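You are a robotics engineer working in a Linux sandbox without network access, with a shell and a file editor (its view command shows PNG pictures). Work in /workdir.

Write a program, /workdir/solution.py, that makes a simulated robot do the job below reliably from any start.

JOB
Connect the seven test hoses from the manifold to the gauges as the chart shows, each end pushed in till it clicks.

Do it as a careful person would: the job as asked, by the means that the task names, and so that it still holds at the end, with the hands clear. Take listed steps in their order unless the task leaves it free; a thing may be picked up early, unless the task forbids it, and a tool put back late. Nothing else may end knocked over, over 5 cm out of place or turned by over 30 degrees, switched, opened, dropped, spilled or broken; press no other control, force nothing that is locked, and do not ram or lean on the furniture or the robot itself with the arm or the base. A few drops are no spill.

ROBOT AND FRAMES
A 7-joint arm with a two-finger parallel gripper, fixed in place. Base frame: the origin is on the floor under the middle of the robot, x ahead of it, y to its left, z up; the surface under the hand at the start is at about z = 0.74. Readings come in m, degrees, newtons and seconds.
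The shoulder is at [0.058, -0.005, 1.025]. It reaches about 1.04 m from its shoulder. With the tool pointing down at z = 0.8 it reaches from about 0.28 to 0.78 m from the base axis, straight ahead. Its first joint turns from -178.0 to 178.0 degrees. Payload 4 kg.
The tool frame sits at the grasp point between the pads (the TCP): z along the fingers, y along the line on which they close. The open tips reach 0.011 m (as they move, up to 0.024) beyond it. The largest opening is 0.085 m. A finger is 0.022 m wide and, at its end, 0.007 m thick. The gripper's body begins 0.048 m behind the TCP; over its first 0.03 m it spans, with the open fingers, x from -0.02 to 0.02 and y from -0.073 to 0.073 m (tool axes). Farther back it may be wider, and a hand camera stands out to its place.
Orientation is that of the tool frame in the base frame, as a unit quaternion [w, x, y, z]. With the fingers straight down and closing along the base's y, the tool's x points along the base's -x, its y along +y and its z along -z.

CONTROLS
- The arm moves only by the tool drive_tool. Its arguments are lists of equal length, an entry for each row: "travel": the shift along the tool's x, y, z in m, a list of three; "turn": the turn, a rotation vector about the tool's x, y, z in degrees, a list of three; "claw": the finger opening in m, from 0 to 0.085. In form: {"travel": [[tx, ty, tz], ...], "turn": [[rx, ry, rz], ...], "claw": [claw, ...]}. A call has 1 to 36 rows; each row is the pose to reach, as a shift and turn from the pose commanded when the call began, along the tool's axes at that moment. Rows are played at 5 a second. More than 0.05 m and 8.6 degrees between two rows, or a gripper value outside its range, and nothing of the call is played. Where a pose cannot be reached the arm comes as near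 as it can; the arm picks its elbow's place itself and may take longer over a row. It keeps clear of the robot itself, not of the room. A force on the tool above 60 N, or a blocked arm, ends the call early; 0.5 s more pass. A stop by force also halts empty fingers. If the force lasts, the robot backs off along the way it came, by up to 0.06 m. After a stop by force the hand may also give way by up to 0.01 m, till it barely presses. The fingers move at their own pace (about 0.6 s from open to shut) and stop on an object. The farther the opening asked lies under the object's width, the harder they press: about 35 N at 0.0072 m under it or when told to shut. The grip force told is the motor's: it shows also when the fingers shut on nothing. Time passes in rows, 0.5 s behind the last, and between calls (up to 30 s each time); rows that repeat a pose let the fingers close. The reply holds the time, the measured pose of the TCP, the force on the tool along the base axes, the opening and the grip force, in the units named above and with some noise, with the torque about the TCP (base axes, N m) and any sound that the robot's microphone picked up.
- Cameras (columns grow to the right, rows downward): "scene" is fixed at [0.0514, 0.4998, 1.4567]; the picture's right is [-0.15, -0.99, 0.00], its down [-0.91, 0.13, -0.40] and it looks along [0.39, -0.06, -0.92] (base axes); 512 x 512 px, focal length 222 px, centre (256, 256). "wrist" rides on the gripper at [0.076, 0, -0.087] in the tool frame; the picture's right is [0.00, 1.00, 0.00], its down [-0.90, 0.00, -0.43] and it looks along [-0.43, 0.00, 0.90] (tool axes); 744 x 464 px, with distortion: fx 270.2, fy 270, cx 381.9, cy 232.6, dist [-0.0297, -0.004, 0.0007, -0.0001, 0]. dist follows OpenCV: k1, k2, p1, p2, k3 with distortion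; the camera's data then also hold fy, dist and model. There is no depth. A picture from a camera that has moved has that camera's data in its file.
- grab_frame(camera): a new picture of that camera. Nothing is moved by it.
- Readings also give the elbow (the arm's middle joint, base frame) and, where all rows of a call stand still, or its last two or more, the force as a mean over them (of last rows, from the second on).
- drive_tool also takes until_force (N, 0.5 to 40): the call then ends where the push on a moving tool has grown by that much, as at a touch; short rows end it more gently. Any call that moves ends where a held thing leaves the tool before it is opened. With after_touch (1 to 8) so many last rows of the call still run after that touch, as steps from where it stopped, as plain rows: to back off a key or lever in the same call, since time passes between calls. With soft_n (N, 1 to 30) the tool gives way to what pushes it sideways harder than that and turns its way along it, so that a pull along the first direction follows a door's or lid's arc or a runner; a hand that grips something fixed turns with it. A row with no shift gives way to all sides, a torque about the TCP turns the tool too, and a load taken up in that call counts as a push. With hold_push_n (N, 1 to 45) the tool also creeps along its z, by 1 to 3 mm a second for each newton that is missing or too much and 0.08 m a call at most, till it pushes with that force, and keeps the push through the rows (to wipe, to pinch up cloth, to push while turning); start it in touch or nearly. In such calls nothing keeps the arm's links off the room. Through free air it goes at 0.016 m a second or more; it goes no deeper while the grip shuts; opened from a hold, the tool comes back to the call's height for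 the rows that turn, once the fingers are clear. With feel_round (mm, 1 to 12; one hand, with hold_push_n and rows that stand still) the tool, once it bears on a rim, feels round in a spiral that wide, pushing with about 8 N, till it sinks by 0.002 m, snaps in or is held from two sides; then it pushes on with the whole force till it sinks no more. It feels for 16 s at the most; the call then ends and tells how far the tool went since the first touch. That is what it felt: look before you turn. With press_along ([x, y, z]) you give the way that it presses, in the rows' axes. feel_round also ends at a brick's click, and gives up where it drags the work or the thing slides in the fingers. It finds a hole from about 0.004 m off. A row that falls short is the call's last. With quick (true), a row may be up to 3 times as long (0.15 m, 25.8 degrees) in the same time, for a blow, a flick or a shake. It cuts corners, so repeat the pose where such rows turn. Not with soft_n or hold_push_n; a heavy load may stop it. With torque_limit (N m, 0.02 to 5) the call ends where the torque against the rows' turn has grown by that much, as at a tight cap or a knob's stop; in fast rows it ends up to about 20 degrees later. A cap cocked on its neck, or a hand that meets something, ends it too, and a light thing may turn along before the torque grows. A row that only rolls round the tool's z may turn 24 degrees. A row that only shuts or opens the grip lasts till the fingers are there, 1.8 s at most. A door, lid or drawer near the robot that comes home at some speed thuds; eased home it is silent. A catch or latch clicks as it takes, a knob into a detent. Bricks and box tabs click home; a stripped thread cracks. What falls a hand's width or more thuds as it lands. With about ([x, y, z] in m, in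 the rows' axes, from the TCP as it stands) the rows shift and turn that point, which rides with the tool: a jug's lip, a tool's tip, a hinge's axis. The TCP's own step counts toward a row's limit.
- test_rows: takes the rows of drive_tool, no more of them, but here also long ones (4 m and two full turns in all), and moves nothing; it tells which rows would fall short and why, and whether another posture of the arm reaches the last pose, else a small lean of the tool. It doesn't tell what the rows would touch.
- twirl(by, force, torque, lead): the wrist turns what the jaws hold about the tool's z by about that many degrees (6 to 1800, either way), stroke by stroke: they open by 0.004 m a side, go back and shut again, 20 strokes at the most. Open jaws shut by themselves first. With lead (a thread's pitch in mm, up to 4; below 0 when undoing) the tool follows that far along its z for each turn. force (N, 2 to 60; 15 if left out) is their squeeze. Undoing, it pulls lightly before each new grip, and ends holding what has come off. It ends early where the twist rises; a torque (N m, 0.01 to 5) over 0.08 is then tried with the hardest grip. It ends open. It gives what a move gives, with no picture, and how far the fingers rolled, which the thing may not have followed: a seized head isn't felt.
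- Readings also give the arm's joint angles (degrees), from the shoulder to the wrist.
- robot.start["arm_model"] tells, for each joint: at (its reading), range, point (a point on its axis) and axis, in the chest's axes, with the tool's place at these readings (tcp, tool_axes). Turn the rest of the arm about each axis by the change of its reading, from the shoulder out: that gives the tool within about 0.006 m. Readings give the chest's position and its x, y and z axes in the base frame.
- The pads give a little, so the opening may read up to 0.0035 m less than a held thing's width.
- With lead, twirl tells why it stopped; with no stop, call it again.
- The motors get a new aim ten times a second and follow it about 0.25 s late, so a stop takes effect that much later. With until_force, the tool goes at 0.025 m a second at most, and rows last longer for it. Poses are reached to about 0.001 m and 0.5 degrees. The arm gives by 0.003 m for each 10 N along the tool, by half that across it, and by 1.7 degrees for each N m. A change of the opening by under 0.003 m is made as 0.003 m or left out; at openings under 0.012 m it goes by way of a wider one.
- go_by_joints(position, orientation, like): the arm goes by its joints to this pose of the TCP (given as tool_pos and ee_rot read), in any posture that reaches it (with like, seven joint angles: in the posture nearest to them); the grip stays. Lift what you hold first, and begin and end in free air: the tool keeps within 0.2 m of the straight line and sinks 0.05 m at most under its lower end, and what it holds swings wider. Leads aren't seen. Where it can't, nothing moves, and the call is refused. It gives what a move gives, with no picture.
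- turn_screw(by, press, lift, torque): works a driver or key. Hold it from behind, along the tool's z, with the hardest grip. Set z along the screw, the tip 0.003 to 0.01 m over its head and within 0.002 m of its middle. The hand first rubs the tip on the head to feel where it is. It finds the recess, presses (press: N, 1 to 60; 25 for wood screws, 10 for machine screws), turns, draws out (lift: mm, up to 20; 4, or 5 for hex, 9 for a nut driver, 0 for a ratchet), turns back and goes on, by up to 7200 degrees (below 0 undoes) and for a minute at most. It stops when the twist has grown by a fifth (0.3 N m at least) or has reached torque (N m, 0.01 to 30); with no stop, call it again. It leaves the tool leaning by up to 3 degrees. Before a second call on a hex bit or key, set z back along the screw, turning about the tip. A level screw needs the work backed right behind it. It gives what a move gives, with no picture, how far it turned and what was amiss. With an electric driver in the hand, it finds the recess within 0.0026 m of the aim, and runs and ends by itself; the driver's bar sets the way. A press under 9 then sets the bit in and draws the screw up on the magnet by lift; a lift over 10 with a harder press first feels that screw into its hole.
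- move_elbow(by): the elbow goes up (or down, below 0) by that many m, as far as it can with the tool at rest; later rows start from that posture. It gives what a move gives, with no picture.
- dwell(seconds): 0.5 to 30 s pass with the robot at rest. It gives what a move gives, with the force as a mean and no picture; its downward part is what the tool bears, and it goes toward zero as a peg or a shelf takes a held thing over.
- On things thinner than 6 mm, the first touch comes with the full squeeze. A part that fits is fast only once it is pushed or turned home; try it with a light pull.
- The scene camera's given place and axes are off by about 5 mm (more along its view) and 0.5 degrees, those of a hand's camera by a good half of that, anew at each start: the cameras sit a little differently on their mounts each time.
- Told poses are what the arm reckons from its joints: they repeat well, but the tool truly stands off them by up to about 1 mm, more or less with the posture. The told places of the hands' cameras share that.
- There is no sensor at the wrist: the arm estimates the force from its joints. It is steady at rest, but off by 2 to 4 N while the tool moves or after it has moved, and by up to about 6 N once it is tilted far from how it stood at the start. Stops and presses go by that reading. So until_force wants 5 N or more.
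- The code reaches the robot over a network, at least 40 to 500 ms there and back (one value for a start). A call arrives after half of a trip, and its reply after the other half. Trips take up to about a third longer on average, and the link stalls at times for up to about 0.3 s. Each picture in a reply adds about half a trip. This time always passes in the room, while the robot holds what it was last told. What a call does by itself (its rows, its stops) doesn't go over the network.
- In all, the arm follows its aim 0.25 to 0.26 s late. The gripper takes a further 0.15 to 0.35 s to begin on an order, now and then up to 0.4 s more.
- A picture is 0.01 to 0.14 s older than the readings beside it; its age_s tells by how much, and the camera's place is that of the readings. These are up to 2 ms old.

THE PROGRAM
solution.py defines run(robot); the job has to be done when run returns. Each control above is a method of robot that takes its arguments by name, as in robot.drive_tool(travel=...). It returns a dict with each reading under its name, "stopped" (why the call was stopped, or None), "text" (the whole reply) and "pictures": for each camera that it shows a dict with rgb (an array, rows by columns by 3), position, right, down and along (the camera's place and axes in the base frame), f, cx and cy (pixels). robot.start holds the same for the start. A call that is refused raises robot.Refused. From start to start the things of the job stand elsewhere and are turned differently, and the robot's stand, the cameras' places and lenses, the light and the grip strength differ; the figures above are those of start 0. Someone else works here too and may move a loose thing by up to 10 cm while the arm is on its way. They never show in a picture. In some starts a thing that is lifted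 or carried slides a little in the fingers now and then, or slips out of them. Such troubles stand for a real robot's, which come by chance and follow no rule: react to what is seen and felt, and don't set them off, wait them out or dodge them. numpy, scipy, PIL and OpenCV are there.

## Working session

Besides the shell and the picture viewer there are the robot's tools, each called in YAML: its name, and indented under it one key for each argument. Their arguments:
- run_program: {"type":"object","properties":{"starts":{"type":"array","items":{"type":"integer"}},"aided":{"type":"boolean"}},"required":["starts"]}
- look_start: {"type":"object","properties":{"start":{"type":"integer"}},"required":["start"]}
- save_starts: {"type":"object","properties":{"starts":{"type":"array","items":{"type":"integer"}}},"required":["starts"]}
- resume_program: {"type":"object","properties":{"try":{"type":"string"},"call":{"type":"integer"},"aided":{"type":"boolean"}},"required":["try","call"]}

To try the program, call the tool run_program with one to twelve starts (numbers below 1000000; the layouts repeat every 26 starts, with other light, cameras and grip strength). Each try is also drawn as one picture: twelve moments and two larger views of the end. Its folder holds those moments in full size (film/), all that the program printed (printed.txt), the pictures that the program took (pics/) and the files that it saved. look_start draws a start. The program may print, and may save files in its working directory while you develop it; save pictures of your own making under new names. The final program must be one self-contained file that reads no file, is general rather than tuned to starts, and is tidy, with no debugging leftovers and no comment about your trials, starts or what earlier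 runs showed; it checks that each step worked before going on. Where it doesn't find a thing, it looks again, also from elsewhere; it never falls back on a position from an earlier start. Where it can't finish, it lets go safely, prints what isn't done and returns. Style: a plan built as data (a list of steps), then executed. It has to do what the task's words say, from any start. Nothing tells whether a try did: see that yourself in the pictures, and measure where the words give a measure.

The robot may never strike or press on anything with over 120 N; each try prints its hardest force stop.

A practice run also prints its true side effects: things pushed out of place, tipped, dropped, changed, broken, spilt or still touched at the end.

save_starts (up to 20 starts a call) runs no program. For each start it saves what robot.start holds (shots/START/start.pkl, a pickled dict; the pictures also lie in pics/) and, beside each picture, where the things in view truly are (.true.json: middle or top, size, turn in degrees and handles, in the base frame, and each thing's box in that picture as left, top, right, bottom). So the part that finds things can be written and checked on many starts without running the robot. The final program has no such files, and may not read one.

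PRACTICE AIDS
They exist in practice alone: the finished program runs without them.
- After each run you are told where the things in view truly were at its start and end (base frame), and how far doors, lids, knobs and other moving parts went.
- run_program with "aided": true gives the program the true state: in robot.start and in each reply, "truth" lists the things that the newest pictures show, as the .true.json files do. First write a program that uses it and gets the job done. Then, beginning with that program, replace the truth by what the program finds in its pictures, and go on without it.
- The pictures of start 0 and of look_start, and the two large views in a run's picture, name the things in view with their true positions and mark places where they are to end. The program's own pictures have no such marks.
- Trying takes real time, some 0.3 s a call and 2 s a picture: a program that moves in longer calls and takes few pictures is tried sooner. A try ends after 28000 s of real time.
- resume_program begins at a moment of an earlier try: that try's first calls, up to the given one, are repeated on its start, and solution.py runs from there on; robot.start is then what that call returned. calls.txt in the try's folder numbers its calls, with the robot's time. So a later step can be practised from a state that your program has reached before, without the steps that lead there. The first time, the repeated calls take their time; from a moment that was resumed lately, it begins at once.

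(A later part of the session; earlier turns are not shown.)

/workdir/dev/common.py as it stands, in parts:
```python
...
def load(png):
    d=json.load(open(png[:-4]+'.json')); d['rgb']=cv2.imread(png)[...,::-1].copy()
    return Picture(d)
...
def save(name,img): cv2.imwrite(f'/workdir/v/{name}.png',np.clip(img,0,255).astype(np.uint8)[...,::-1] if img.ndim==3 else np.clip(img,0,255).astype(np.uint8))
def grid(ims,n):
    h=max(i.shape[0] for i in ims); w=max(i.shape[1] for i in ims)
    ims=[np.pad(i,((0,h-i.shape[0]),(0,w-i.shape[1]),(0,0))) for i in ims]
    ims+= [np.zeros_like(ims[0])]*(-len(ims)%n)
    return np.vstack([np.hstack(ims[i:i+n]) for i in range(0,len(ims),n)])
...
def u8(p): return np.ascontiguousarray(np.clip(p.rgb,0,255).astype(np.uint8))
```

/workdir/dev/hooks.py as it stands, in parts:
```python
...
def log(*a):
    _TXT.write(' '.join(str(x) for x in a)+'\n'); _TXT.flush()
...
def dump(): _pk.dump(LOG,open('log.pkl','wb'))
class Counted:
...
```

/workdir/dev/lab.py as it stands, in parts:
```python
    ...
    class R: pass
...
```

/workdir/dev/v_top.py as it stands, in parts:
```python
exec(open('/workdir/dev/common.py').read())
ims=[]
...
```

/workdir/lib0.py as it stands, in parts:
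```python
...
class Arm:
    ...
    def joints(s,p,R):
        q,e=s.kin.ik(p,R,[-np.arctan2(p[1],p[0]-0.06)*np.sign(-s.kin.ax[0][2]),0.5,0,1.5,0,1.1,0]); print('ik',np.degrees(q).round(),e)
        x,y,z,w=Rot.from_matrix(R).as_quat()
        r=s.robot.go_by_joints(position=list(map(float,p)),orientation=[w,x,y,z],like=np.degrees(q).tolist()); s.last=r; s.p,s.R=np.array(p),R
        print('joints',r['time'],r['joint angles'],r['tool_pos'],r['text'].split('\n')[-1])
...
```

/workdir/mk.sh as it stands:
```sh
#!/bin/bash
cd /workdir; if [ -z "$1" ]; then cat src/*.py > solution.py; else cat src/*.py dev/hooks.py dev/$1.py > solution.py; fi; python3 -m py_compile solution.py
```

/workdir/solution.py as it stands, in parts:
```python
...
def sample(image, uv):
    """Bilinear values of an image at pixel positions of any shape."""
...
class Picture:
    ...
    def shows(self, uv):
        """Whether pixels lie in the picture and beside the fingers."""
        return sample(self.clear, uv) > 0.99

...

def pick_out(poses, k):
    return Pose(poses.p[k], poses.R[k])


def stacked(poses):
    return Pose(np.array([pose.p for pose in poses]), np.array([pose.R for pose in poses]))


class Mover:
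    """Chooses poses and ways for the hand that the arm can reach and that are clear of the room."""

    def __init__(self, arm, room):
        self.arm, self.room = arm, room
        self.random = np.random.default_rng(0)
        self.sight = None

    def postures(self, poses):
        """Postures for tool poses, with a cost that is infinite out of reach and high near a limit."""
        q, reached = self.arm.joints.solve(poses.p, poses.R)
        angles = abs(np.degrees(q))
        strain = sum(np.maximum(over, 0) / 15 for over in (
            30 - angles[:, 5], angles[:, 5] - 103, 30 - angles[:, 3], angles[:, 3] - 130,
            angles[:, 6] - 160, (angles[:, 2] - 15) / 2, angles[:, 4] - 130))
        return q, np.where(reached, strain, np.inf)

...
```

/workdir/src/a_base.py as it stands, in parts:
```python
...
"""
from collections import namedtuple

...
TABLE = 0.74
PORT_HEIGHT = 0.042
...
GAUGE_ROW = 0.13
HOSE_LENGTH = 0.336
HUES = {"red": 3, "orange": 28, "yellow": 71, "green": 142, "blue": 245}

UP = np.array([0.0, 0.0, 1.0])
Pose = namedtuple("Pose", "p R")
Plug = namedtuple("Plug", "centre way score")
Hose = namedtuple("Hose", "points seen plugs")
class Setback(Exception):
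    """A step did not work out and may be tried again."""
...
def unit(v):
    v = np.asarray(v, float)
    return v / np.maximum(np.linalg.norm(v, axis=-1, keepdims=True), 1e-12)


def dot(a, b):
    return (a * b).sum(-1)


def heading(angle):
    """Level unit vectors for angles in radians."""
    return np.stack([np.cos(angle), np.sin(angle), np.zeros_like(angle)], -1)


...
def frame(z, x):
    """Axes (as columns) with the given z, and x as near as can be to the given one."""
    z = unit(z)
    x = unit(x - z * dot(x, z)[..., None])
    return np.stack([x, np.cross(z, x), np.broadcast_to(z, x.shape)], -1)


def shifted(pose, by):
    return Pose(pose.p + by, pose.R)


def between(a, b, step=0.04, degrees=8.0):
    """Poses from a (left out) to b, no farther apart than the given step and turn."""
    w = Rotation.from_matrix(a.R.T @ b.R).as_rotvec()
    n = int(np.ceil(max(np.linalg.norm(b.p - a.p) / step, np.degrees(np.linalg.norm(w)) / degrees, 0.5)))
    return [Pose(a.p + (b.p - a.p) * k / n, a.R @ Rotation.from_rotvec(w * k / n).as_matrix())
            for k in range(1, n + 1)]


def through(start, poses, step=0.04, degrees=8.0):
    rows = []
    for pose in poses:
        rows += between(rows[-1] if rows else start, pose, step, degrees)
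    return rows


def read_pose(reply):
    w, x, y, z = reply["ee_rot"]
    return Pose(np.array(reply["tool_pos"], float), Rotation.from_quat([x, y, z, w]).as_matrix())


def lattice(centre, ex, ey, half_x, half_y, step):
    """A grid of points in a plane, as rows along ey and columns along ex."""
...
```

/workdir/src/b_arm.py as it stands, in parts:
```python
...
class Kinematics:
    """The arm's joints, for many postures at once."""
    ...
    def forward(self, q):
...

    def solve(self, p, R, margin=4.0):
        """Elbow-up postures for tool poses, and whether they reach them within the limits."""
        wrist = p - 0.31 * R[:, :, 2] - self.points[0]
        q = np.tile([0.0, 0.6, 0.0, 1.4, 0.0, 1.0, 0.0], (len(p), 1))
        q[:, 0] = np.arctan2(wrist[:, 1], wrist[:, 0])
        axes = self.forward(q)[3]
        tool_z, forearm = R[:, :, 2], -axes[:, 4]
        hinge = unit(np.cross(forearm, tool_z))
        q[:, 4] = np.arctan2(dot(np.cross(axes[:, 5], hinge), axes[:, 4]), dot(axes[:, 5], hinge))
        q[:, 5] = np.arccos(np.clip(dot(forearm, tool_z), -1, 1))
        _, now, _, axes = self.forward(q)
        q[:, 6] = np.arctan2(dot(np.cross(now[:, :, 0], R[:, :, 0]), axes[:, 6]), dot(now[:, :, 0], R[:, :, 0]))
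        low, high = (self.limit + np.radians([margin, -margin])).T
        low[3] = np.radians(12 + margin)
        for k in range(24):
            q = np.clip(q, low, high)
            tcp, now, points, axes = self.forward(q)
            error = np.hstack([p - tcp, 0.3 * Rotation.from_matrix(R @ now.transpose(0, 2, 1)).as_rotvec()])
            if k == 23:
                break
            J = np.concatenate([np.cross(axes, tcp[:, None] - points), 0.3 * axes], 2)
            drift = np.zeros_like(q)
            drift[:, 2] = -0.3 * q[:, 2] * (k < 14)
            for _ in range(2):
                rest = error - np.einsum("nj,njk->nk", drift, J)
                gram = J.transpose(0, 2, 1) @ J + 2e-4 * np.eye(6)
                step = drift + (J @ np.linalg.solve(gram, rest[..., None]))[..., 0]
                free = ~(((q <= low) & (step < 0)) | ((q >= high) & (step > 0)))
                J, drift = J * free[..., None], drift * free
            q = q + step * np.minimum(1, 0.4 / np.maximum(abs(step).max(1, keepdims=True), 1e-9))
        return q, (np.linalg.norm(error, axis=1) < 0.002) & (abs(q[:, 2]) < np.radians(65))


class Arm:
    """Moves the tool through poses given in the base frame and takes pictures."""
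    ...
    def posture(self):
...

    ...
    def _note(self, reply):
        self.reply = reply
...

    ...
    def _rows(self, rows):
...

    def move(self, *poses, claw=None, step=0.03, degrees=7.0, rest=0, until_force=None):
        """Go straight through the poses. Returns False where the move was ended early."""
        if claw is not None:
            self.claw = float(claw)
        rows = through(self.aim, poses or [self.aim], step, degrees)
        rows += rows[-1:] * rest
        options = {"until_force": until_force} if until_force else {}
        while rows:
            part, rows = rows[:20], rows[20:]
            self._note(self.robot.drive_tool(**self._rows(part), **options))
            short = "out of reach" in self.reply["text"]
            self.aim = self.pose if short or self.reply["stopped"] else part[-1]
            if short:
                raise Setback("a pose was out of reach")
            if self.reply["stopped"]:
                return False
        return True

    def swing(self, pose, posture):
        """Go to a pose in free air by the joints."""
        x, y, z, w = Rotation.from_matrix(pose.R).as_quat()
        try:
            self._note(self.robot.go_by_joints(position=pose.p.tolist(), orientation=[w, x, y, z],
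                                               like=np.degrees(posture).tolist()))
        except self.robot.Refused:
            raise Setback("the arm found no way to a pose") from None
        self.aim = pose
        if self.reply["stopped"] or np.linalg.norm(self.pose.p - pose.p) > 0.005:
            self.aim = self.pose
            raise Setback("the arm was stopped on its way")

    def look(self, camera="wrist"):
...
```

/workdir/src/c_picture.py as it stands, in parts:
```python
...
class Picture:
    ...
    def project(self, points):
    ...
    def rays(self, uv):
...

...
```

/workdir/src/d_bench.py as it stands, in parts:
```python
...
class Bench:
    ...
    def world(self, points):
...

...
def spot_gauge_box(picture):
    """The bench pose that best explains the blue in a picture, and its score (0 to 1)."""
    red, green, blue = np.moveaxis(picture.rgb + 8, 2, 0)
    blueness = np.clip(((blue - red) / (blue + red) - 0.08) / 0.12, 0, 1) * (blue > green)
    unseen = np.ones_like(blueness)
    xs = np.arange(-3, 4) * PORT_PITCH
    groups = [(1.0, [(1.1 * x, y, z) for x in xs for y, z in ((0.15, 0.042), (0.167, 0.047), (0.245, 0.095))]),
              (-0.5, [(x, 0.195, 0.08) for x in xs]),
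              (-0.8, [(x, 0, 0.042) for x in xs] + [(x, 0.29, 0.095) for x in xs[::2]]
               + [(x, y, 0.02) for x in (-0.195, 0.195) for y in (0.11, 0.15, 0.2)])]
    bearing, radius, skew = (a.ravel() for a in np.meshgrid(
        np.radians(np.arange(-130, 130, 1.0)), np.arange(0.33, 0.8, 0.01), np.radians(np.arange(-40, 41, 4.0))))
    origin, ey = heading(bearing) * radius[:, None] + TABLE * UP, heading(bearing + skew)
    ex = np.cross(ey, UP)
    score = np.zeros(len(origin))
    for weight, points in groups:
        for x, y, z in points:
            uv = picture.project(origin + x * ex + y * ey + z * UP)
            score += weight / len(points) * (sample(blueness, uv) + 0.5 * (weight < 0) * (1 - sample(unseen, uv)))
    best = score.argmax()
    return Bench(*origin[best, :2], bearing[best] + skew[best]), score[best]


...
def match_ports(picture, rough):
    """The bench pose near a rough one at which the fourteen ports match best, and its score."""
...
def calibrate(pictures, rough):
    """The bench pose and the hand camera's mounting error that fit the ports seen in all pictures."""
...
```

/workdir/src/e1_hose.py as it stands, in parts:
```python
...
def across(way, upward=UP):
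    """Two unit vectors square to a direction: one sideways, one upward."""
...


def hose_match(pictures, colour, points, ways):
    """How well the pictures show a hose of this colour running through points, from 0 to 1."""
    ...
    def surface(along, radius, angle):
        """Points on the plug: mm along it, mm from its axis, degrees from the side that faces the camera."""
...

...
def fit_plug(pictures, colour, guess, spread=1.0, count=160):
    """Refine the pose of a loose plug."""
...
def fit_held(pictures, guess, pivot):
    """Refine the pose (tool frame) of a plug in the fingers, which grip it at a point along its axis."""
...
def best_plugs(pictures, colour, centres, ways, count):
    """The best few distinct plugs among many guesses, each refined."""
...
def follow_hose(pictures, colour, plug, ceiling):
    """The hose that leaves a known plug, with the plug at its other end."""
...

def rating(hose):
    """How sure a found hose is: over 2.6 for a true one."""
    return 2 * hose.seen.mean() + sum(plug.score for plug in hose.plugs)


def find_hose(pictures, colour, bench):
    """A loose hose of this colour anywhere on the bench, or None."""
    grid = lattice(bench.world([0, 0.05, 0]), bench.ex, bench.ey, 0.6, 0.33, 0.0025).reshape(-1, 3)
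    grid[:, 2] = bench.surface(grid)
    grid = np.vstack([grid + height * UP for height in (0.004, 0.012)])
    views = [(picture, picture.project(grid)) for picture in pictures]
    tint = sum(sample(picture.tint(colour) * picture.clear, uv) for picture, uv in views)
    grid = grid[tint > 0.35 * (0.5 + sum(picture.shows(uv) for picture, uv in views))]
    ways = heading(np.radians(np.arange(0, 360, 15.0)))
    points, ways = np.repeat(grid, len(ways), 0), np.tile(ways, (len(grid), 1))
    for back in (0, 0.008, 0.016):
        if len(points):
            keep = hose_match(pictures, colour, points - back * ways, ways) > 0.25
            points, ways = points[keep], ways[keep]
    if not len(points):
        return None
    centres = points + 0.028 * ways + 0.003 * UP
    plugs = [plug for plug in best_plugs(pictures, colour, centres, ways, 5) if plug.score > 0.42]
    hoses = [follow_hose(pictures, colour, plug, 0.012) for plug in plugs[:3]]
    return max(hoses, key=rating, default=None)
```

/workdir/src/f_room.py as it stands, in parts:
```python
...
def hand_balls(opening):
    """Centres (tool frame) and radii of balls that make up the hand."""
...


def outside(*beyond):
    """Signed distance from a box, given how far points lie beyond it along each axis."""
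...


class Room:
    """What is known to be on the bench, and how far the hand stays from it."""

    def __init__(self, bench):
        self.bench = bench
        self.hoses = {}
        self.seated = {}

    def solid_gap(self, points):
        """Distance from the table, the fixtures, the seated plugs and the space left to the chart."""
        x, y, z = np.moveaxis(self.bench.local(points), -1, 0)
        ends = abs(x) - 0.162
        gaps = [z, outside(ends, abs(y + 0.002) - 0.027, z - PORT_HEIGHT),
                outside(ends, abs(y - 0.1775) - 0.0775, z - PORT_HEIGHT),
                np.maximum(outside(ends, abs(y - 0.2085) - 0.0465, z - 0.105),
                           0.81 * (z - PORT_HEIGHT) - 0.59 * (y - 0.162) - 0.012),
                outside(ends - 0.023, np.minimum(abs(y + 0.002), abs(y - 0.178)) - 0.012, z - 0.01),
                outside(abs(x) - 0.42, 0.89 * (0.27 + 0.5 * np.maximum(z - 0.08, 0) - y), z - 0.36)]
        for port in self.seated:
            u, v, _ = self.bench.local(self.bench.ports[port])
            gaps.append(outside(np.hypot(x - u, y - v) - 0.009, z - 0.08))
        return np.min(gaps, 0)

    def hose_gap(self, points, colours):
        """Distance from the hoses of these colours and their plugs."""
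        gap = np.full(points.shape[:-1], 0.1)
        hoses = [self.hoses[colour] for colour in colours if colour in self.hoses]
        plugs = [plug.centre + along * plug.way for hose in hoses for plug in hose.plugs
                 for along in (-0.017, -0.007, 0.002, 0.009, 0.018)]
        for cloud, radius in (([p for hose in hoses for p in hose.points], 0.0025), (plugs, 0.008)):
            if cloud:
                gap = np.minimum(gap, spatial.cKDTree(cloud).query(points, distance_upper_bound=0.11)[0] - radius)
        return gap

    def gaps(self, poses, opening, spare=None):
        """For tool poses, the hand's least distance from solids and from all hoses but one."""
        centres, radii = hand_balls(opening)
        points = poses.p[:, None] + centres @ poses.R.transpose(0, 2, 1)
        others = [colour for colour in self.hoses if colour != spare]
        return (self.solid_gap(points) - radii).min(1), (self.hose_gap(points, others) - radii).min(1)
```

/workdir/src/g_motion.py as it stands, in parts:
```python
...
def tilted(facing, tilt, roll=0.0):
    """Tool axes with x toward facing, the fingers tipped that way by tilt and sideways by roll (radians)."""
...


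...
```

View /workdir/runs/017_start14/film.png

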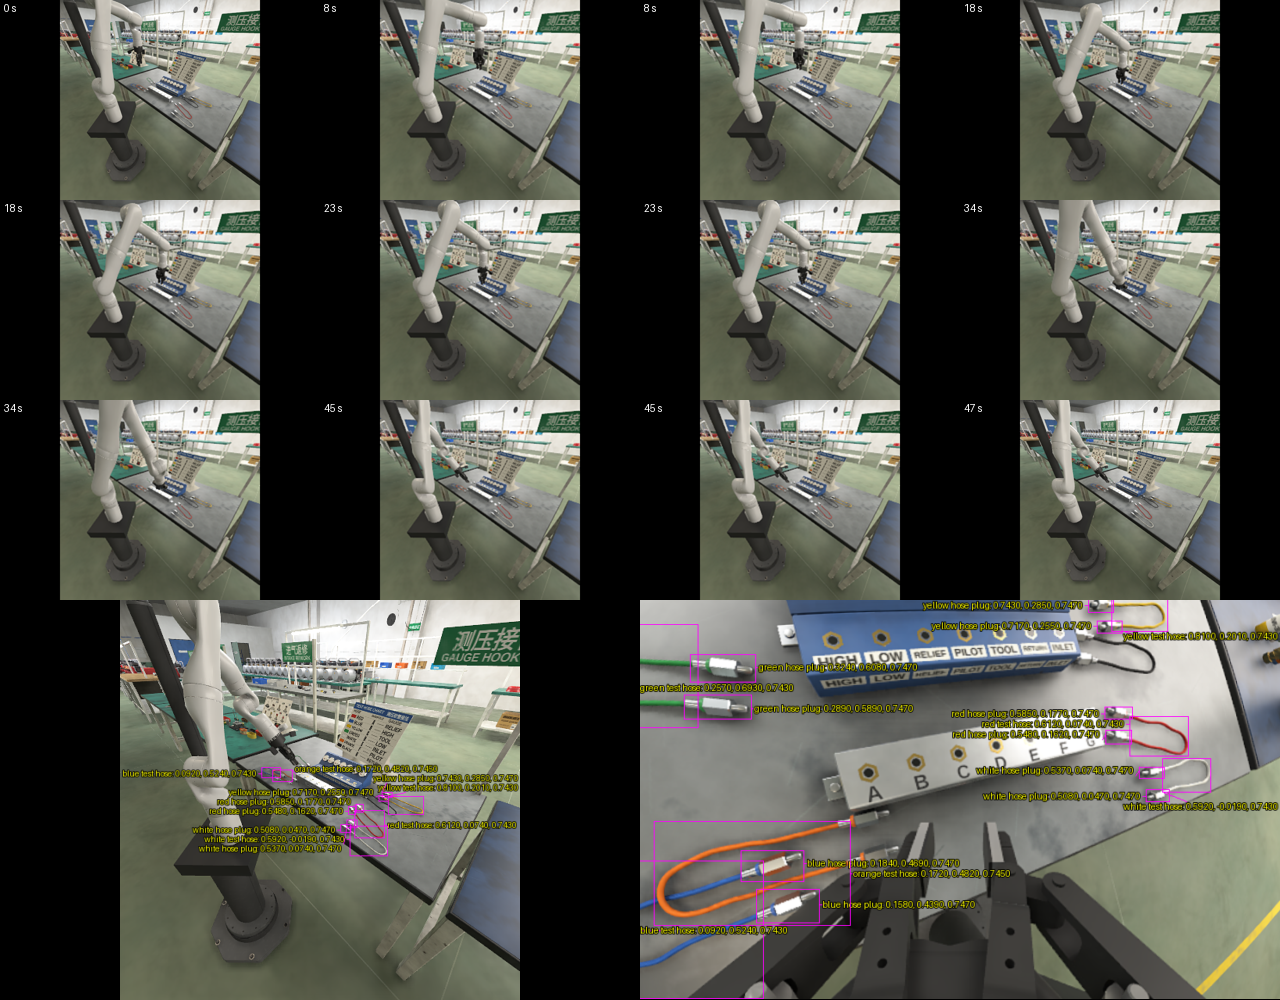

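```bash
cd /workdir && cat > dev/t.py <<'E'
exec(open('/workdir/dev/common.py').read())
ims=[]
for s in (0,6,14,20,8,2,13,16):
    p=load(f'/workdir/shots/{s}/pics/000_scene.png'); im=u8(p); cv2.putText(im,str(s),(5,25),0,1,(255,0,255),2)
    pts=np.array([[0.06,0,z] for z in (0.74,1.025)]); 
    for u in p.project(pts): cv2.circle(im,tuple(int(x) for x in u),3,(255,0,0),-1)
    ims.append(im)
save('m',grid(ims,4))
E
python3 dev/t.py
```

```text
(no output)
```

View /workdir/v/m.png

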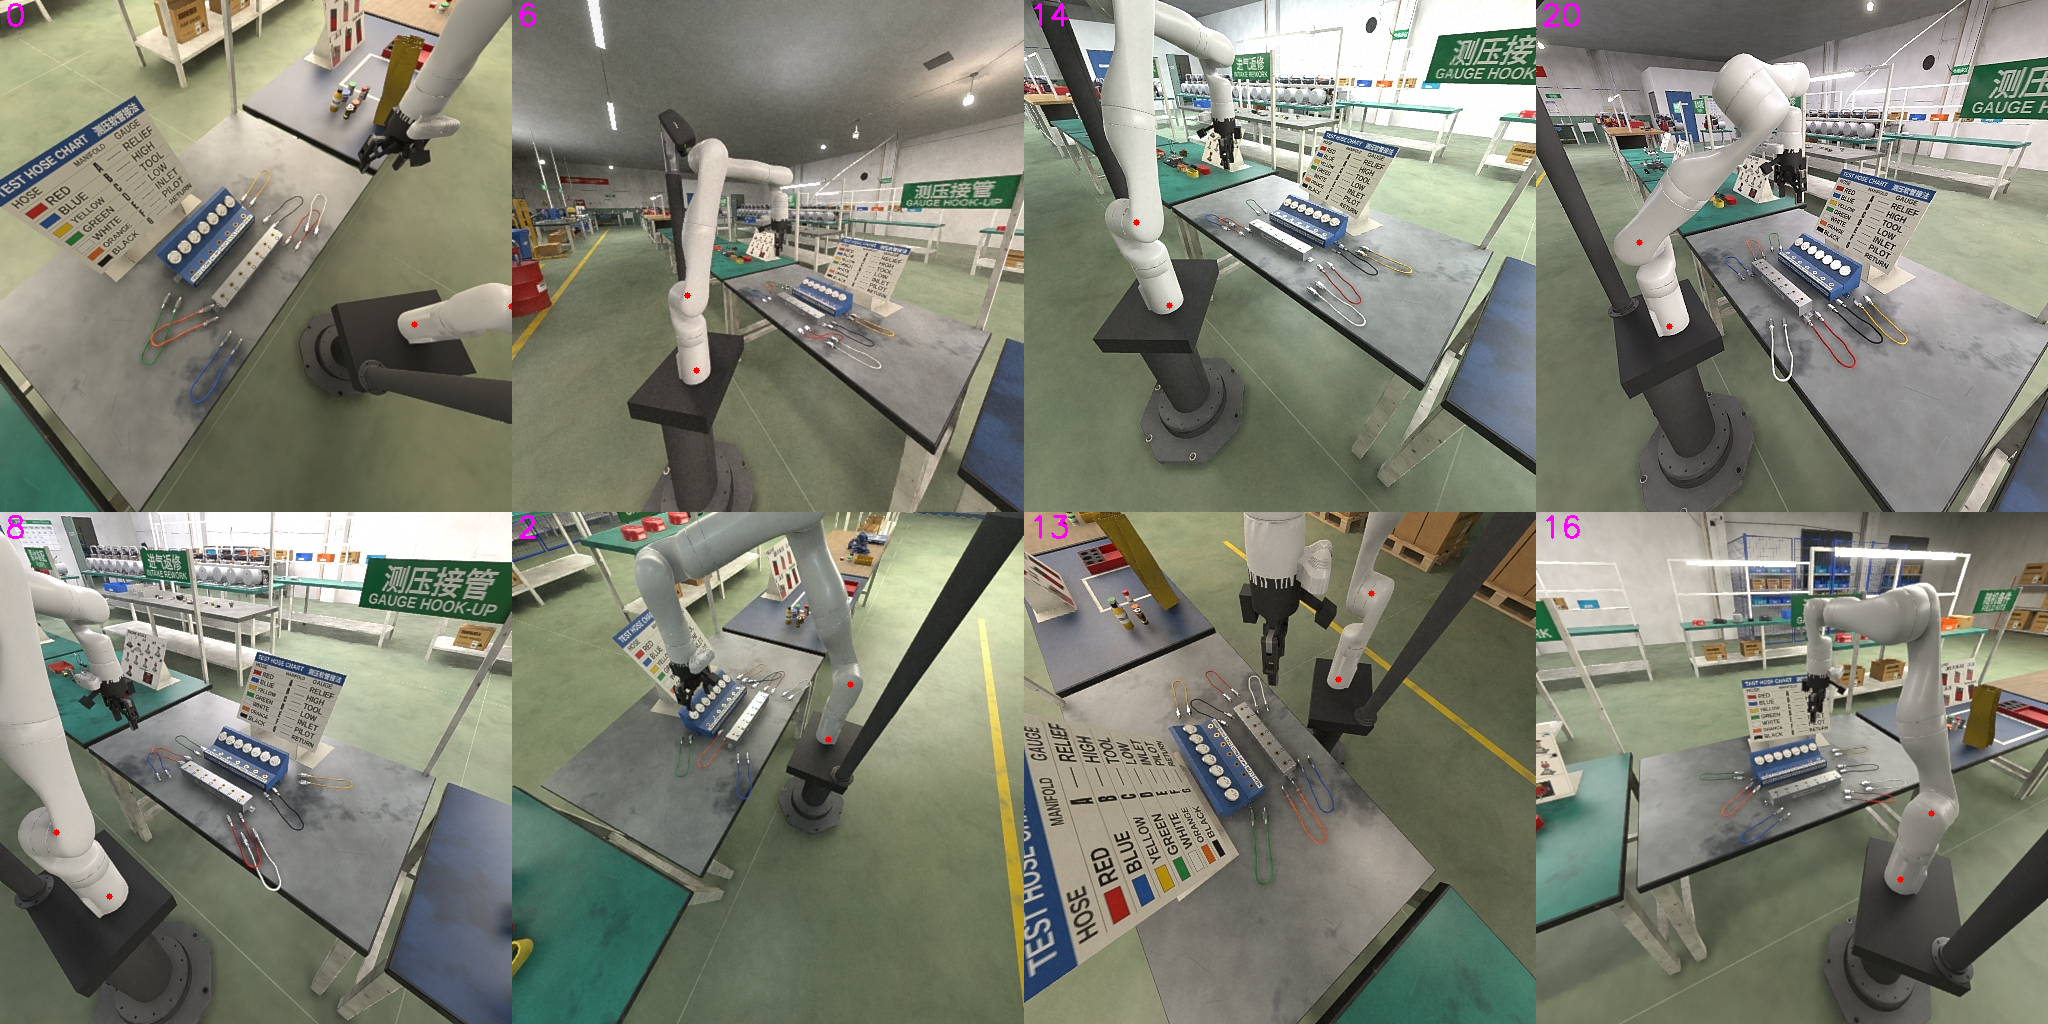

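```bash
cd /workdir && cat > dev/t.py <<'E'
exec(open('/workdir/dev/common.py').read())
def onz(s,uv,z=0.74):
    p=load(f'/workdir/shots/{s}/pics/000_scene.png'); d=p.rays(uv)[0]; return p.position+d*(z-p.position[2])/d[2]
for s,uv in ((0,(372,377)),(2,(330,265)),(8,(33,376)),(16,(417,450)),(20,(84,310)),(13,(341,206))): print(s,onz(s,uv))
print([onz(0,uv) for uv in ((337,304),(358,392),(437,293),(474,373))])
ims=[]
for s in range(26):
    p=load(f'/workdir/shots/{s}/pics/000_scene.png')
    for side in (1,-1):
        uv=p.project(np.array([[-0.08,side*0.125,1.45]]))[0]
        if side==1 and 10<uv[0]<500 and 10<uv[1]<500:
            im=cv2.resize(u8(p),None,fx=4,fy=4,interpolation=cv2.INTER_CUBIC)
            for x in (-0.15,-0.1,-0.05,0,0.05):
              for z in (1.3,1.35,1.4,1.45,1.5,1.55):
                u=p.project(np.array([x,0.125,z])); cv2.circle(im,tuple(int(4*a+2) for a in u),2,(255,0,0) if x else (0,255,0),-1)
            x,y=(4*uv).astype(int); c=im[max(y-220,0):y+260,max(x-220,0):x+220].copy(); cv2.putText(c,str(s),(5,25),0,1,(255,0,255),2); ims.append(c)
save('m',grid(ims[:8],4)); print(len(ims))
E
python3 dev/t.py
```

```text
0 [-0.0594  0.1828  0.74  ]
2 [-0.0443  0.1614  0.74  ]
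8 [-0.0547  0.1862  0.74  ]
16 [-0.0604  0.1719  0.74  ]
20 [-0.054   0.1681  0.74  ]
13 [-0.0465  0.1853  0.74  ]
[array([0.1553, 0.2214, 0.74  ]), array([-0.089 ,  0.2342,  0.74  ]), array([ 0.1424, -0.1134,  0.74  ]), array([-0.0923, -0.1094,  0.74  ])]
3
```

View /workdir/v/m.png

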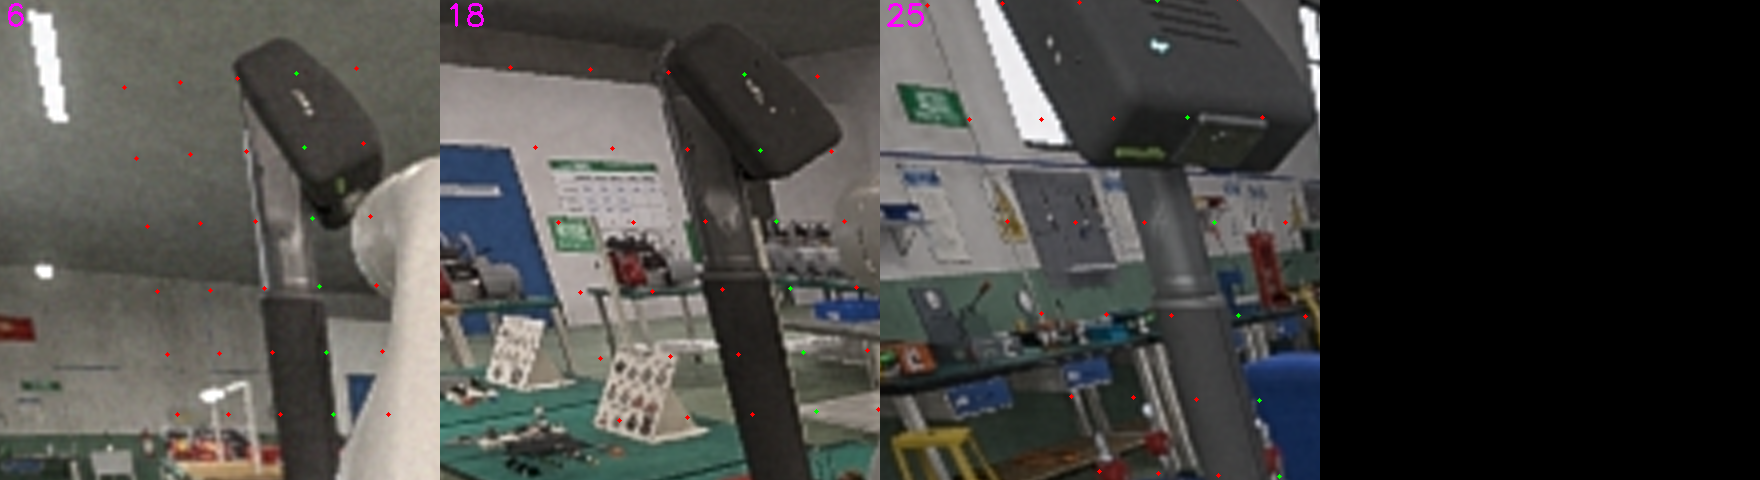

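```bash
cd /workdir; cat > dev/x3.py <<'E'
def run(robot):
    r=Counted(robot); arm=Arm(r); K=arm.joints; out=[]
    def go(q):
        q=np.radians(q); p,R,_,_=K.forward(q[None])
        try: arm.swing(Pose(p[0],R[0]),q); res='ok'
        except Setback as e: res=str(e)[:20]
        log('TRY',np.degrees(q).round().astype(int),res,np.degrees(arm.posture).round().astype(int)); out.append((q,res,arm.posture))
        return res
    for j2,j4 in ((0,80),(12,75),(24,70),(24,100),(36,60),(-12,100)):
        go([50,j2,0,j4,0,min(180-j2-j4,95),0])
        for j1 in (65,75,85,95,105,115,125):
            if go([j1,j2,0,j4,0,min(180-j2-j4,95),0])!='ok': break
    _pk.dump(out,open('probe.pkl','wb'))
E
./mk.sh x3
```

```text
(no output)
```

run_program:
  starts: [14]

```text
start 14: the program ran to its end; ended at 47 s after 33 calls; force stops 0; side effects: none; picture: runs/021_start14/film.png
truly, at the start (base frame, m): red test hose middle [0.612, 0.074, 0.743]; red hose plug middle [0.548, 0.162, 0.747], turned 119.0 degrees; red hose plug middle [0.585, 0.177, 0.747], turned 119.0 degrees; blue test hose middle [0.092, 0.524, 0.743]; blue hose plug middle [0.158, 0.439, 0.747], turned 139.0 degrees; blue hose plug middle [0.184, 0.469, 0.747], turned 146.0 degrees; yellow test hose middle [0.81, 0.201, 0.743]; yellow hose plug middle [0.717, 0.255, 0.747], turned 143.0 degrees; yellow hose plug middle [0.743, 0.285, 0.747], turned 139.0 degrees; green test hose middle [0.257, 0.693, 0.743]; green hose plug middle [0.289, 0.589, 0.747], turned 121.0 degrees; green hose plug middle [0.324, 0.608, 0.747], turned 116.0 degrees; white test hose middle [0.592, -0.019, 0.743]; white hose plug middle [0.508, 0.047, 0.747], turned 129.0 degrees; white hose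 plug middle [0.537, 0.074, 0.747], turned 128.0 degrees; orange test hose middle [0.172, 0.482, 0.745]
truly, at the end (base frame, m): red test hose middle [0.612, 0.074, 0.743]; red hose plug middle [0.548, 0.162, 0.747], turned 119.0 degrees; red hose plug middle [0.585, 0.177, 0.747], turned 119.0 degrees; blue test hose middle [0.092, 0.524, 0.743]; blue hose plug middle [0.158, 0.439, 0.747], turned 139.0 degrees; blue hose plug middle [0.184, 0.469, 0.747], turned 146.0 degrees; yellow test hose middle [0.81, 0.201, 0.743]; yellow hose plug middle [0.717, 0.255, 0.747], turned 143.0 degrees; yellow hose plug middle [0.743, 0.285, 0.747], turned 139.0 degrees; green test hose middle [0.257, 0.693, 0.743]; green hose plug middle [0.289, 0.589, 0.747], turned 121.0 degrees; green hose plug middle [0.324, 0.608, 0.747], turned 116.0 degrees; white test hose middle [0.592, -0.019, 0.743]; white hose plug middle [0.508, 0.047, 0.747], turned 129.0 degrees; white hose plug middle [0.537, 0.074, 0.747], turned 128.0 degrees; orange test hose middle [0.172, 0.482, 0.745]
```

```bash
cd /workdir && grep TRY runs/021_start14/log.txt | tr -s ' '
```

```text
TRY [50 0 0 80 0 95 0] ok [56 0 6 80 0 95 0]
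TRY [65 0 0 80 0 95 0] ok [63 0 -2 80 0 95 0]
TRY [75 0 0 80 0 95 0] ok [68 0 -8 80 0 95 0]
TRY [85 0 0 80 0 95 0] the arm found no way [68 0 -8 80 0 95 0]
TRY [50 12 0 75 0 93 0] ok [50 12 -1 75 0 93 0]
TRY [65 12 0 75 0 93 0] ok [64 12 -1 75 0 93 -1]
TRY [75 12 0 75 0 93 0] ok [73 12 -2 75 1 93 -1]
TRY [85 12 0 75 0 93 0] ok [83 12 -3 75 1 93 -1]
TRY [95 12 0 75 0 93 0] the arm found no way [83 12 -3 75 1 93 -1]
TRY [50 24 0 70 0 86 0] ok [50 24 0 70 0 86 0]
TRY [65 24 0 70 0 86 0] ok [64 24 -2 70 1 86 -1]
TRY [75 24 0 70 0 86 0] ok [75 24 0 70 0 86 0]
TRY [85 24 0 70 0 86 0] ok [84 24 -2 70 1 86 -1]
TRY [95 24 0 70 0 86 0] ok [95 24 -1 70 1 86 -1]
TRY [105 24 0 70 0 86 0] the arm found no way [95 24 -1 70 1 86 -1]
TRY [ 50 24 0 100 0 56 0] ok [ 50 24 0 100 0 56 0]
TRY [ 65 24 0 100 0 56 0] ok [ 64 24 -2 100 1 56 -1]
TRY [ 75 24 0 100 0 56 0] ok [ 73 24 -2 100 1 56 -1]
TRY [ 85 24 0 100 0 56 0] ok [ 86 24 2 100 0 56 0]
TRY [ 95 24 0 100 0 56 0] ok [ 93 24 -3 100 2 56 -2]
TRY [105 24 0 100 0 56 0] the arm found no way [ 93 24 -3 100 2 56 -2]
TRY [50 36 0 60 0 84 0] ok [50 36 0 60 0 84 0]
TRY [65 36 0 60 0 84 0] ok [64 36 -1 60 1 84 0]
TRY [75 36 0 60 0 84 0] ok [74 36 -2 60 1 84 -1]
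TRY [85 36 0 60 0 84 0] ok [84 36 -2 60 1 84 -1]
TRY [95 36 0 60 0 84 0] ok [94 36 -2 60 1 84 -1]
TRY [105 36 0 60 0 84 0] the arm found no way [94 36 -2 60 1 84 -1]
TRY [ 50 -12 0 100 0 92 0] ok [ 49 -12 -1 100 0 92 0]
TRY [ 65 -12 0 100 0 92 0] ok [ 63 -12 -2 100 0 92 1]
TRY [ 75 -12 0 100 0 92 0] ok [ 72 -12 -2 100 0 92 1]
TRY [ 85 -12 0 100 0 92 0] ok [ 84 -12 -1 100 0 92 0]
TRY [ 95 -12 0 100 0 92 0] ok [ 92 -12 -3 100 0 92 1]
TRY [105 -12 0 100 0 92 0] the arm found no way [ 92 -12 -3 100 0 92 1]
```

```bash
cd /workdir && python3 - <<'E'
s=open('src/b_arm.py').read()
s=s.replace('''    def solve(self, p, R, margin=4.0):
        """Elbow-up postures for tool poses, and whether they reach them within the limits."""''','''    def mast_gap(self, q):
        """How far the arm's links stay from the mast on the pedestal and from its head."""
        tcp, _, points, _ = self.forward(q)
        corners = [points[:, 1], points[:, 3], points[:, 5], tcp]
        links = np.concatenate([np.linspace(a, b, 12) for a, b in zip(corners, corners[1:])])
        pole = np.linalg.norm((links - MAST)[..., :2], axis=-1) - 0.09
        return np.minimum(pole, np.linalg.norm(links - MAST - [0.04, 0, 0], axis=-1) - 0.125).min(0)

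    def solve(self, p, R, margin=4.0):
        """Elbow-up postures for tool poses, and whether they reach them within the limits.

        Toward the mast, the elbow swivels so that the arm reaches around it.
        """''')
s=s.replace('''        q[:, 0] = np.arctan2(wrist[:, 1], wrist[:, 0])
''','''        bearing = np.arctan2(wrist[:, 1], wrist[:, 0])
        swivel = np.clip(2 * (bearing - np.radians(82)), 0, np.radians(70))
        q[:, 0], q[:, 2] = bearing - swivel / 2, swivel
''')
s=s.replace("-0.3 * q[:, 2] * (k < 14)","0.3 * (swivel - q[:, 2]) * (k < 14)")
s=s.replace("(abs(q[:, 2]) < np.radians(65))","(abs(q[:, 2] - swivel) < np.radians(50)) & (self.mast_gap(q) > 0)")
open('src/b_arm.py','w').write(s)
s=open('src/a_base.py').read()
s=s.replace('HUES =','MAST = np.array([-0.053, 0.177, 1.52])\nHUES =')
open('src/a_base.py','w').write(s)
E
cat > dev/t.py <<'E'
exec(open('/workdir/dev/common.py').read())
st=pickle.load(open(f'/workdir/shots/14/start.pkl','rb')); K=Kinematics(st)
for q,res,_ in pickle.load(open('runs/021_start14/probe.pkl','rb')):
    if np.degrees(q[0])>70: print(np.degrees(q[:2]).round(),res[:2],(1000*K.mast_gap(q[None])).round(),end='; ')
print()
for z,r in ((0.77,0.4),(0.77,0.6),(1.1,0.4),(1.1,0.55)):
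  az=np.radians([70,80,90,100,110,120,130]); p=heading(az)*r+[0.06,0,z]; R=tilted(heading(az),np.zeros(7))
  q,ok=K.solve(p,R); print(z,r,ok*1,[tuple(np.degrees(x[:3]).astype(int).tolist()) for x in q],(1000*K.mast_gap(q)).round())
E
python3 dev/t.py
```

```text
[75.  0.] ok [2.]; [85.  0.] th [-25.]; [75. 12.] ok [20.]; [85. 12.] ok [-4.]; [95. 12.] th [-25.]; [75. 24.] ok [41.]; [85. 24.] ok [20.]; [95. 24.] ok [3.]; [105.  24.] th [-22.]; [75. 24.] ok [41.]; [85. 24.] ok [20.]; [95. 24.] ok [3.]; [105.  24.] th [-22.]; [75. 36.] ok [71.]; [85. 36.] ok [44.]; [95. 36.] ok [13.]; [105.  36.] th [-21.]; [ 75. -12.] ok [14.]; [ 85. -12.] ok [-9.]; [ 95. -12.] ok [-31.]; [105. -12.] th [-47.]; 
0.77 0.4 [1 1 0 0 0 1 1] [(69, 37, 0), (79, 37, 0), (99, 37, 13), (122, 40, 32), (144, 47, 51), (161, 55, 65), (171, 55, 65)] [ 83.  59.  -2. -78. -19.  34.  61.]
0.77 0.6 [1 1 1 0 0 0 1] [(69, 55, 0), (79, 55, 0), (97, 55, 15), (116, 58, 34), (134, 64, 53), (148, 70, 67), (158, 70, 67)] [ 82.  58.   5. -59. -55.  -6.  25.]
1.1 0.4 [1 1 0 0 0 1 0] [(69, 11, 0), (79, 11, 0), (102, 11, 15), (127, 12, 35), (151, 15, 56), (171, 44, 109), (171, 46, 106)] [ 35.  15. -14. -34. -89.  46.  58.]
1.1 0.55 [1 1 1 0 0 0 1] [(69, 34, 0), (79, 34, 0), (96, 34, 16), (114, 36, 35), (131, 39, 55), (145, 43, 70), (155, 43, 70)] [ 82.  58.   7. -56. -63. -17.  16.]
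```

```bash
cd /workdir && sed -i 's/swivel = np.clip(2 \* (bearing - np.radians(82)), 0, np.radians(70))/swivel = -np.clip(2 * (bearing - np.radians(80)), 0, np.radians(85))/; s/bearing - swivel \/ 2, swivel/bearing + swivel \/ 2, swivel/' src/b_arm.py && python3 dev/t.py | tail -4
```

```text
0.77 0.4 [1 1 1 1 1 1 1] [(69, 37, 0), (79, 37, 0), (77, 39, -17), (75, 43, -35), (75, 52, -54), (78, 64, -71), (87, 68, -75)] [83. 59. 64. 70. 72. 64. 38.]
0.77 0.6 [1 1 1 1 1 1 0] [(69, 55, 0), (79, 55, 0), (80, 57, -19), (82, 61, -38), (86, 68, -57), (92, 77, -75), (102, 79, -79)] [82. 58. 56. 52. 42. 22. -9.]
1.1 0.4 [1 1 1 1 1 1 0] [(69, 11, 0), (79, 11, 0), (74, 13, -20), (69, 15, -40), (68, 21, -60), (71, 30, -80), (81, 33, -85)] [35. 15.  8.  2.  4. 16. -5.]
1.1 0.55 [1 1 1 1 1 1 0] [(69, 34, 0), (79, 34, 0), (81, 35, -19), (84, 38, -39), (89, 43, -59), (96, 49, -78), (106, 51, -83)] [ 82.  58.  53.  46.  33.  11. -23.]
```

```bash
cd /workdir && python3 - <<'E'
s=open('src/a_base.py').read()
s=s.replace('''HOSE_LENGTH = 0.336
''','''TABLE_EDGE = -0.165
HOSE_LENGTH = 0.336
''')
s=s.replace('''UP = np.array''','''# The chart: for each hose, its manifold port and its gauge.
CHART = {"red": ("A", "RELIEF"), "blue": ("B", "HIGH"), "yellow": ("C", "TOOL"), "green": ("D", "LOW"),
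         "white": ("E", "INLET"), "orange": ("F", "PILOT"), "black": ("G", "RETURN")}
PORTS = [*"ABCDEFG", "HIGH", "LOW", "RELIEF", "PILOT", "TOOL", "RETURN", "INLET"]
ENDS = {colour: [PORTS.index(name) for name in names] for colour, names in CHART.items()}

UP = np.array''')
s=s.replace('''def read_pose(''','''def pick_out(poses, k):
    return Pose(poses.p[k], poses.R[k])


def stacked(poses):
    return Pose(np.array([pose.p for pose in poses]), np.array([pose.R for pose in poses]))


def combinations(*choices):
    """Every combination of the choices, as one flat array for each."""
    return [values.ravel() for values in np.meshgrid(*choices)]


def over(value, limit):
    return np.maximum(value - limit, 0)


def curve(start, out, end, back):
    """Points on a smooth curve that leaves start by out and arrives at end against back."""
    t = np.linspace(0, 1, 60)[:, None]
    return (1 - t) ** 3 * start + 3 * t * (1 - t) * ((1 - t) * (start + out) + t * (end + back)) + t ** 3 * end


def read_pose(''')
open('src/a_base.py','w').write(s)

s=open('src/b_arm.py').read()
a=s.index('    def move(self'); b=s.index('    def swing(')
s=s[:a]+'''    def move(self, *poses, claw=None, step=0.03, degrees=7.0, rest=0):
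        """Go straight through the poses."""
        if claw is not None:
            self.claw = float(claw)
        rows = through(self.aim, poses or [self.aim], step, degrees)
        rows += rows[-1:] * rest
        while rows:
            part, rows = rows[:20], rows[20:]
            self._note(self.robot.drive_tool(**self._rows(part)))
            self.aim = part[-1]
            if self.reply["stopped"] or "out of reach" in self.reply["text"]:
                self.aim = self.pose
                raise Setback("the hand was stopped or fell short")

    def lower(self, by, force, step):
        """Go straight down by so much, or till the hand meets something. Tells whether it did."""
        rows = between(self.aim, shifted(self.aim, -by * UP), max(step, by / 30))
        self._note(self.robot.drive_tool(**self._rows(rows), until_force=force))
        if "out of reach" in self.reply["text"]:
            self.aim = self.pose
            raise Setback("the hand fell short")
        self.aim = shifted(self.aim, (self.pose.p - self.aim.p) * UP) if self.reply["stopped"] else rows[-1]
        return bool(self.reply["stopped"])

'''+s[b:]
open('src/b_arm.py','w').write(s)

s=open('src/d_bench.py').read()
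s=s.replace('''    bearing, radius, skew = (a.ravel() for a in np.meshgrid(
        np.radians(np.arange(-130, 130, 1.0)), np.arange(0.33, 0.8, 0.01), np.radians(np.arange(-40, 41, 4.0))))''','''    bearing, radius, skew = combinations(
        np.radians(np.arange(-130, 130, 1.0)), np.arange(0.33, 0.8, 0.01), np.radians(np.arange(-40, 41, 4.0)))''')
open('src/d_bench.py','w').write(s)
E
cat > src/e2_grasp.py <<'E'
# ---------------------------------------------------------------- grasps

Grasp = namedtuple("Grasp", "tilt roll depth claw flip")
READY = 0.03
HEXAGON = -0.004
FINGERTIP = 0.0244


def grasp_pose(plug, grasp):
    """The tool pose that takes a plug by its hexagon, leaning back over the hose. Either may be arrays.

    The depth tells how far the fingers' lowest corner reaches past the plug's axis.
    """
    tilt, roll, depth, _, flip = (np.asarray(value, float)[..., None] for value in grasp)
    side, up = across(plug.way)
    normal = np.cos(roll) * up + np.sin(roll) * side
    axes = frame(np.sin(tilt) * plug.way - np.cos(tilt) * normal, flip * (np.cos(tilt) * plug.way + np.sin(tilt) * normal))
    end = plug.centre + (0.010 - 0.011 * np.cos(tilt)) * plug.way + (0.011 * abs(np.sin(tilt)) - depth) * normal
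    return Pose(end - FINGERTIP * axes[..., 2], axes)


def in_tool(plug, tool):
    return Plug(tool.R.T @ (plug.centre - tool.p), tool.R.T @ plug.way, plug.score)


def in_base(held, tool):
    return Plug(tool.p + (tool.R @ held.centre[..., None])[..., 0], (tool.R @ held.way[..., None])[..., 0], held.score)


def tip_of(plug):
    return plug.centre + 0.025 * plug.way


def holding(held, tip, way, lean):
    """The tool pose that puts a held plug's tip at a place, pointing one way, with the hand on the side of lean."""
    axes = frame(way, lean) @ frame(held.way, -UP).T
    return Pose(tip - axes @ tip_of(held), axes)


def pushing_grip():
    """A plug in the tool frame when the fingers are shut on its ferrule, their corners behind the hexagon."""
    way = np.array([np.sin(np.radians(40)), 0, np.cos(np.radians(40))])
    return Plug(np.array([0.011, 0, FINGERTIP]) + 0.012 * way, way, 1.0)


E
python3 - <<'E'
s=open('/workdir/src/f_room.py').read()
a=s.index('class Room')
s=s[:a]+'''class Room:
    """What is known to be on the bench, and how far the hand stays from it."""

    def __init__(self, bench):
        self.bench = bench
        self.hoses = {}
        self.seated = {}

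    def anchors(self, colour):
        return [port for port, owner in self.seated.items() if owner == colour]

    def seated_plug(self, port):
        return Plug(self.bench.ports[port] + 0.013 * UP, -UP, 1.0)

    def ferrule(self, port):
        return self.bench.ports[port] + 0.038 * UP

    def others(self, colour):
        return [hose for name, hose in self.hoses.items() if name != colour]

    def solid_gap(self, points):
        """Distance from the table, the fixtures, the seated plugs and the space left to the chart."""
        x, y, z = np.moveaxis(self.bench.local(points), -1, 0)
        ends = abs(x) - 0.162
        gaps = [z, outside(ends, abs(y + 0.002) - 0.027, z - PORT_HEIGHT),
                outside(ends, abs(y - 0.1775) - 0.0775, z - PORT_HEIGHT),
                np.maximum(outside(ends, abs(y - 0.2085) - 0.0465, z - 0.105),
                           0.81 * (z - PORT_HEIGHT) - 0.59 * (y - 0.162) - 0.012),
                outside(ends - 0.023, np.minimum(abs(y + 0.002), abs(y - 0.178)) - 0.012, z - 0.01),
                outside(abs(x) - 0.42, 0.89 * (0.27 + 0.5 * over(z, 0.08) - y), z - 0.36)]
        for u, v, _ in self.bench.local(self.bench.ports[list(self.seated)]):
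            away = np.hypot(x - u, y - v)
            gaps += [outside(away - 0.0087, z - 0.064), outside(away - 0.0045, z - 0.08)]
        return np.min(gaps, 0)

    def gaps(self, poses, opening, hoses):
        """For tool poses, the hand's least distance from solids, and that of its fingers and its body from hoses."""
        centres, radii = hand_balls(opening)
        points = poses.p[:, None] + centres @ poses.R.transpose(0, 2, 1)
        soft, fingers = hose_gap(points, hoses) - radii, centres[:, 2] > 0
        return (self.solid_gap(points) - radii).min(1), soft[:, fingers].min(1), soft[:, ~fingers].min(1)


'''
s=s.replace('''class Room:''','''def hose_gap(points, hoses):
    """Distance from hoses and their loose plugs."""
    gap = np.full(points.shape[:-1], 0.1)
    plugs = [plug.centre + along * plug.way for hose in hoses for plug in hose.plugs
             for along in (-0.017, -0.007, 0.002, 0.009, 0.018)]
    for cloud, radius in (([point for hose in hoses for point in hose.points], 0.0025), (plugs, 0.008)):
        if cloud:
            gap = np.minimum(gap, spatial.cKDTree(cloud).query(points, distance_upper_bound=0.11)[0] - radius)
    return gap


def without(hose, handle):
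    """A hose less the plug or stretch that is to be taken."""
    along = (hose.points - handle.centre) @ handle.way
    beside = np.linalg.norm(hose.points - handle.centre - along[:, None] * handle.way, axis=1)
    return Hose(hose.points[(abs(along) > 0.045) | (beside > 0.004 + 0.25 * abs(along))], None,
                [plug for plug in hose.plugs if np.linalg.norm(plug.centre - handle.centre) > 0.008])


class Room:''')
open('/workdir/src/f_room.py','w').write(s)
E
cat > src/g_motion.py <<'E'
# ---------------------------------------------------------------- moving about the bench

def tilted(facing, tilt, roll=0.0):
    """Tool axes with x toward facing, the fingers tipped that way by tilt and sideways by roll (radians)."""
    tilt, roll = np.asarray(tilt)[..., None], np.asarray(roll)[..., None]
    down = np.sin(roll) * np.cross(UP, facing) - np.cos(roll) * UP
    return frame(np.sin(tilt) * facing + np.cos(tilt) * down, facing)


def hose_needed(ferrule, plug):
    """The length of hose that joins an upright ferrule to a held plug without a sharp bend."""
    span = plug.centre - 0.055 * plug.way - (ferrule + 0.03 * UP)
    bends = np.arccos(np.clip([unit(span)[..., 2], dot(unit(span), plug.way)], -1, 1))
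    return np.linalg.norm(span, axis=-1) + 0.06 + 0.006 * (bends ** 2).sum(0)


class Mover:
    """Chooses poses and ways for the hand that the arm can reach and that are clear of the room."""

    def __init__(self, arm):
        self.arm, self.room = arm, None
        self.random = np.random.default_rng(0)
        arm.move(claw=READY)
        self.sight = arm.look()

    def postures(self, poses):
        """Postures for tool poses, with a cost that is infinite out of reach and high near a limit."""
        q, reached = self.arm.joints.solve(poses.p, poses.R)
        _, _, swivel, elbow, twist, wrist, roll = abs(np.degrees(q)).T
        strain = (over(30, wrist) + over(wrist, 103) + over(30, elbow) + over(elbow, 130) + over(roll, 160)
                  + over(swivel, 15) / 5 + over(twist, 130)) / 15
        return q, np.where(reached, strain, np.inf)

    def inward(self, place):
        return unit((self.arm.joints.points[0] - place) * [1, 1, 0])

    def travel(self, goal):
        """Go to a pose by the joints, by way of raised poses where the direct way is not clear."""
        arm = self.arm
        ends = [shifted(pose, rise * UP + over(rise, 0.1) * self.inward(pose.p) * (self.reach(pose) > 0.62))
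                for pose in (arm.pose, goal) for rise in (0.0, 0.06, 0.13, 0.22)]
        q, strain = self.postures(stacked(ends))
        q[0], strain[0] = arm.posture, 0
        routes = [list(dict.fromkeys([0, out, 4 + back, 4])) for out in range(4) for back in range(4)]
        best = (-np.inf, None)
        for route in sorted(routes, key=lambda stops: (len(stops), sum(k % 4 for k in stops))):
            if np.isfinite(strain[route]).all():
                path = np.vstack([np.linspace(q[a], q[b], 25) for a, b in zip(route, route[1:])])
                solid, *soft = self.room.gaps(Pose(*arm.joints.forward(path)[:2]), arm.opening, self.room.others(None))
                soft = np.min(soft, 0)
                margin = min(solid.min() - min(0.03, 0.8 * solid[0], 0.8 * solid[-1]),
                             0.1 * (soft.min() - min(0.025, soft[0] - 0.003, soft[-1] - 0.003)), 0)
                best = max(best, (margin, route), key=lambda option: option[0])
                if margin == 0:
                    break
        if best[0] < -0.005:
            raise Setback("there is no clear way to a pose")
        for k in best[1][1:]:
            arm.swing(ends[k], q[k])

    def reach(self, poses):
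        """How far the wrist is from the shoulder."""
        return np.linalg.norm(poses.p - 0.31 * poses.R[..., 2] - self.arm.joints.points[1], axis=-1)

    def view(self, spot, region, facing=None, leeway=0.03, count=500):
        """Take a picture of a region's points with the hand camera as near as can be to a spot."""
        arm, random = self.arm, self.random
        facing = arm.pose.R[:, 0] if facing is None else facing
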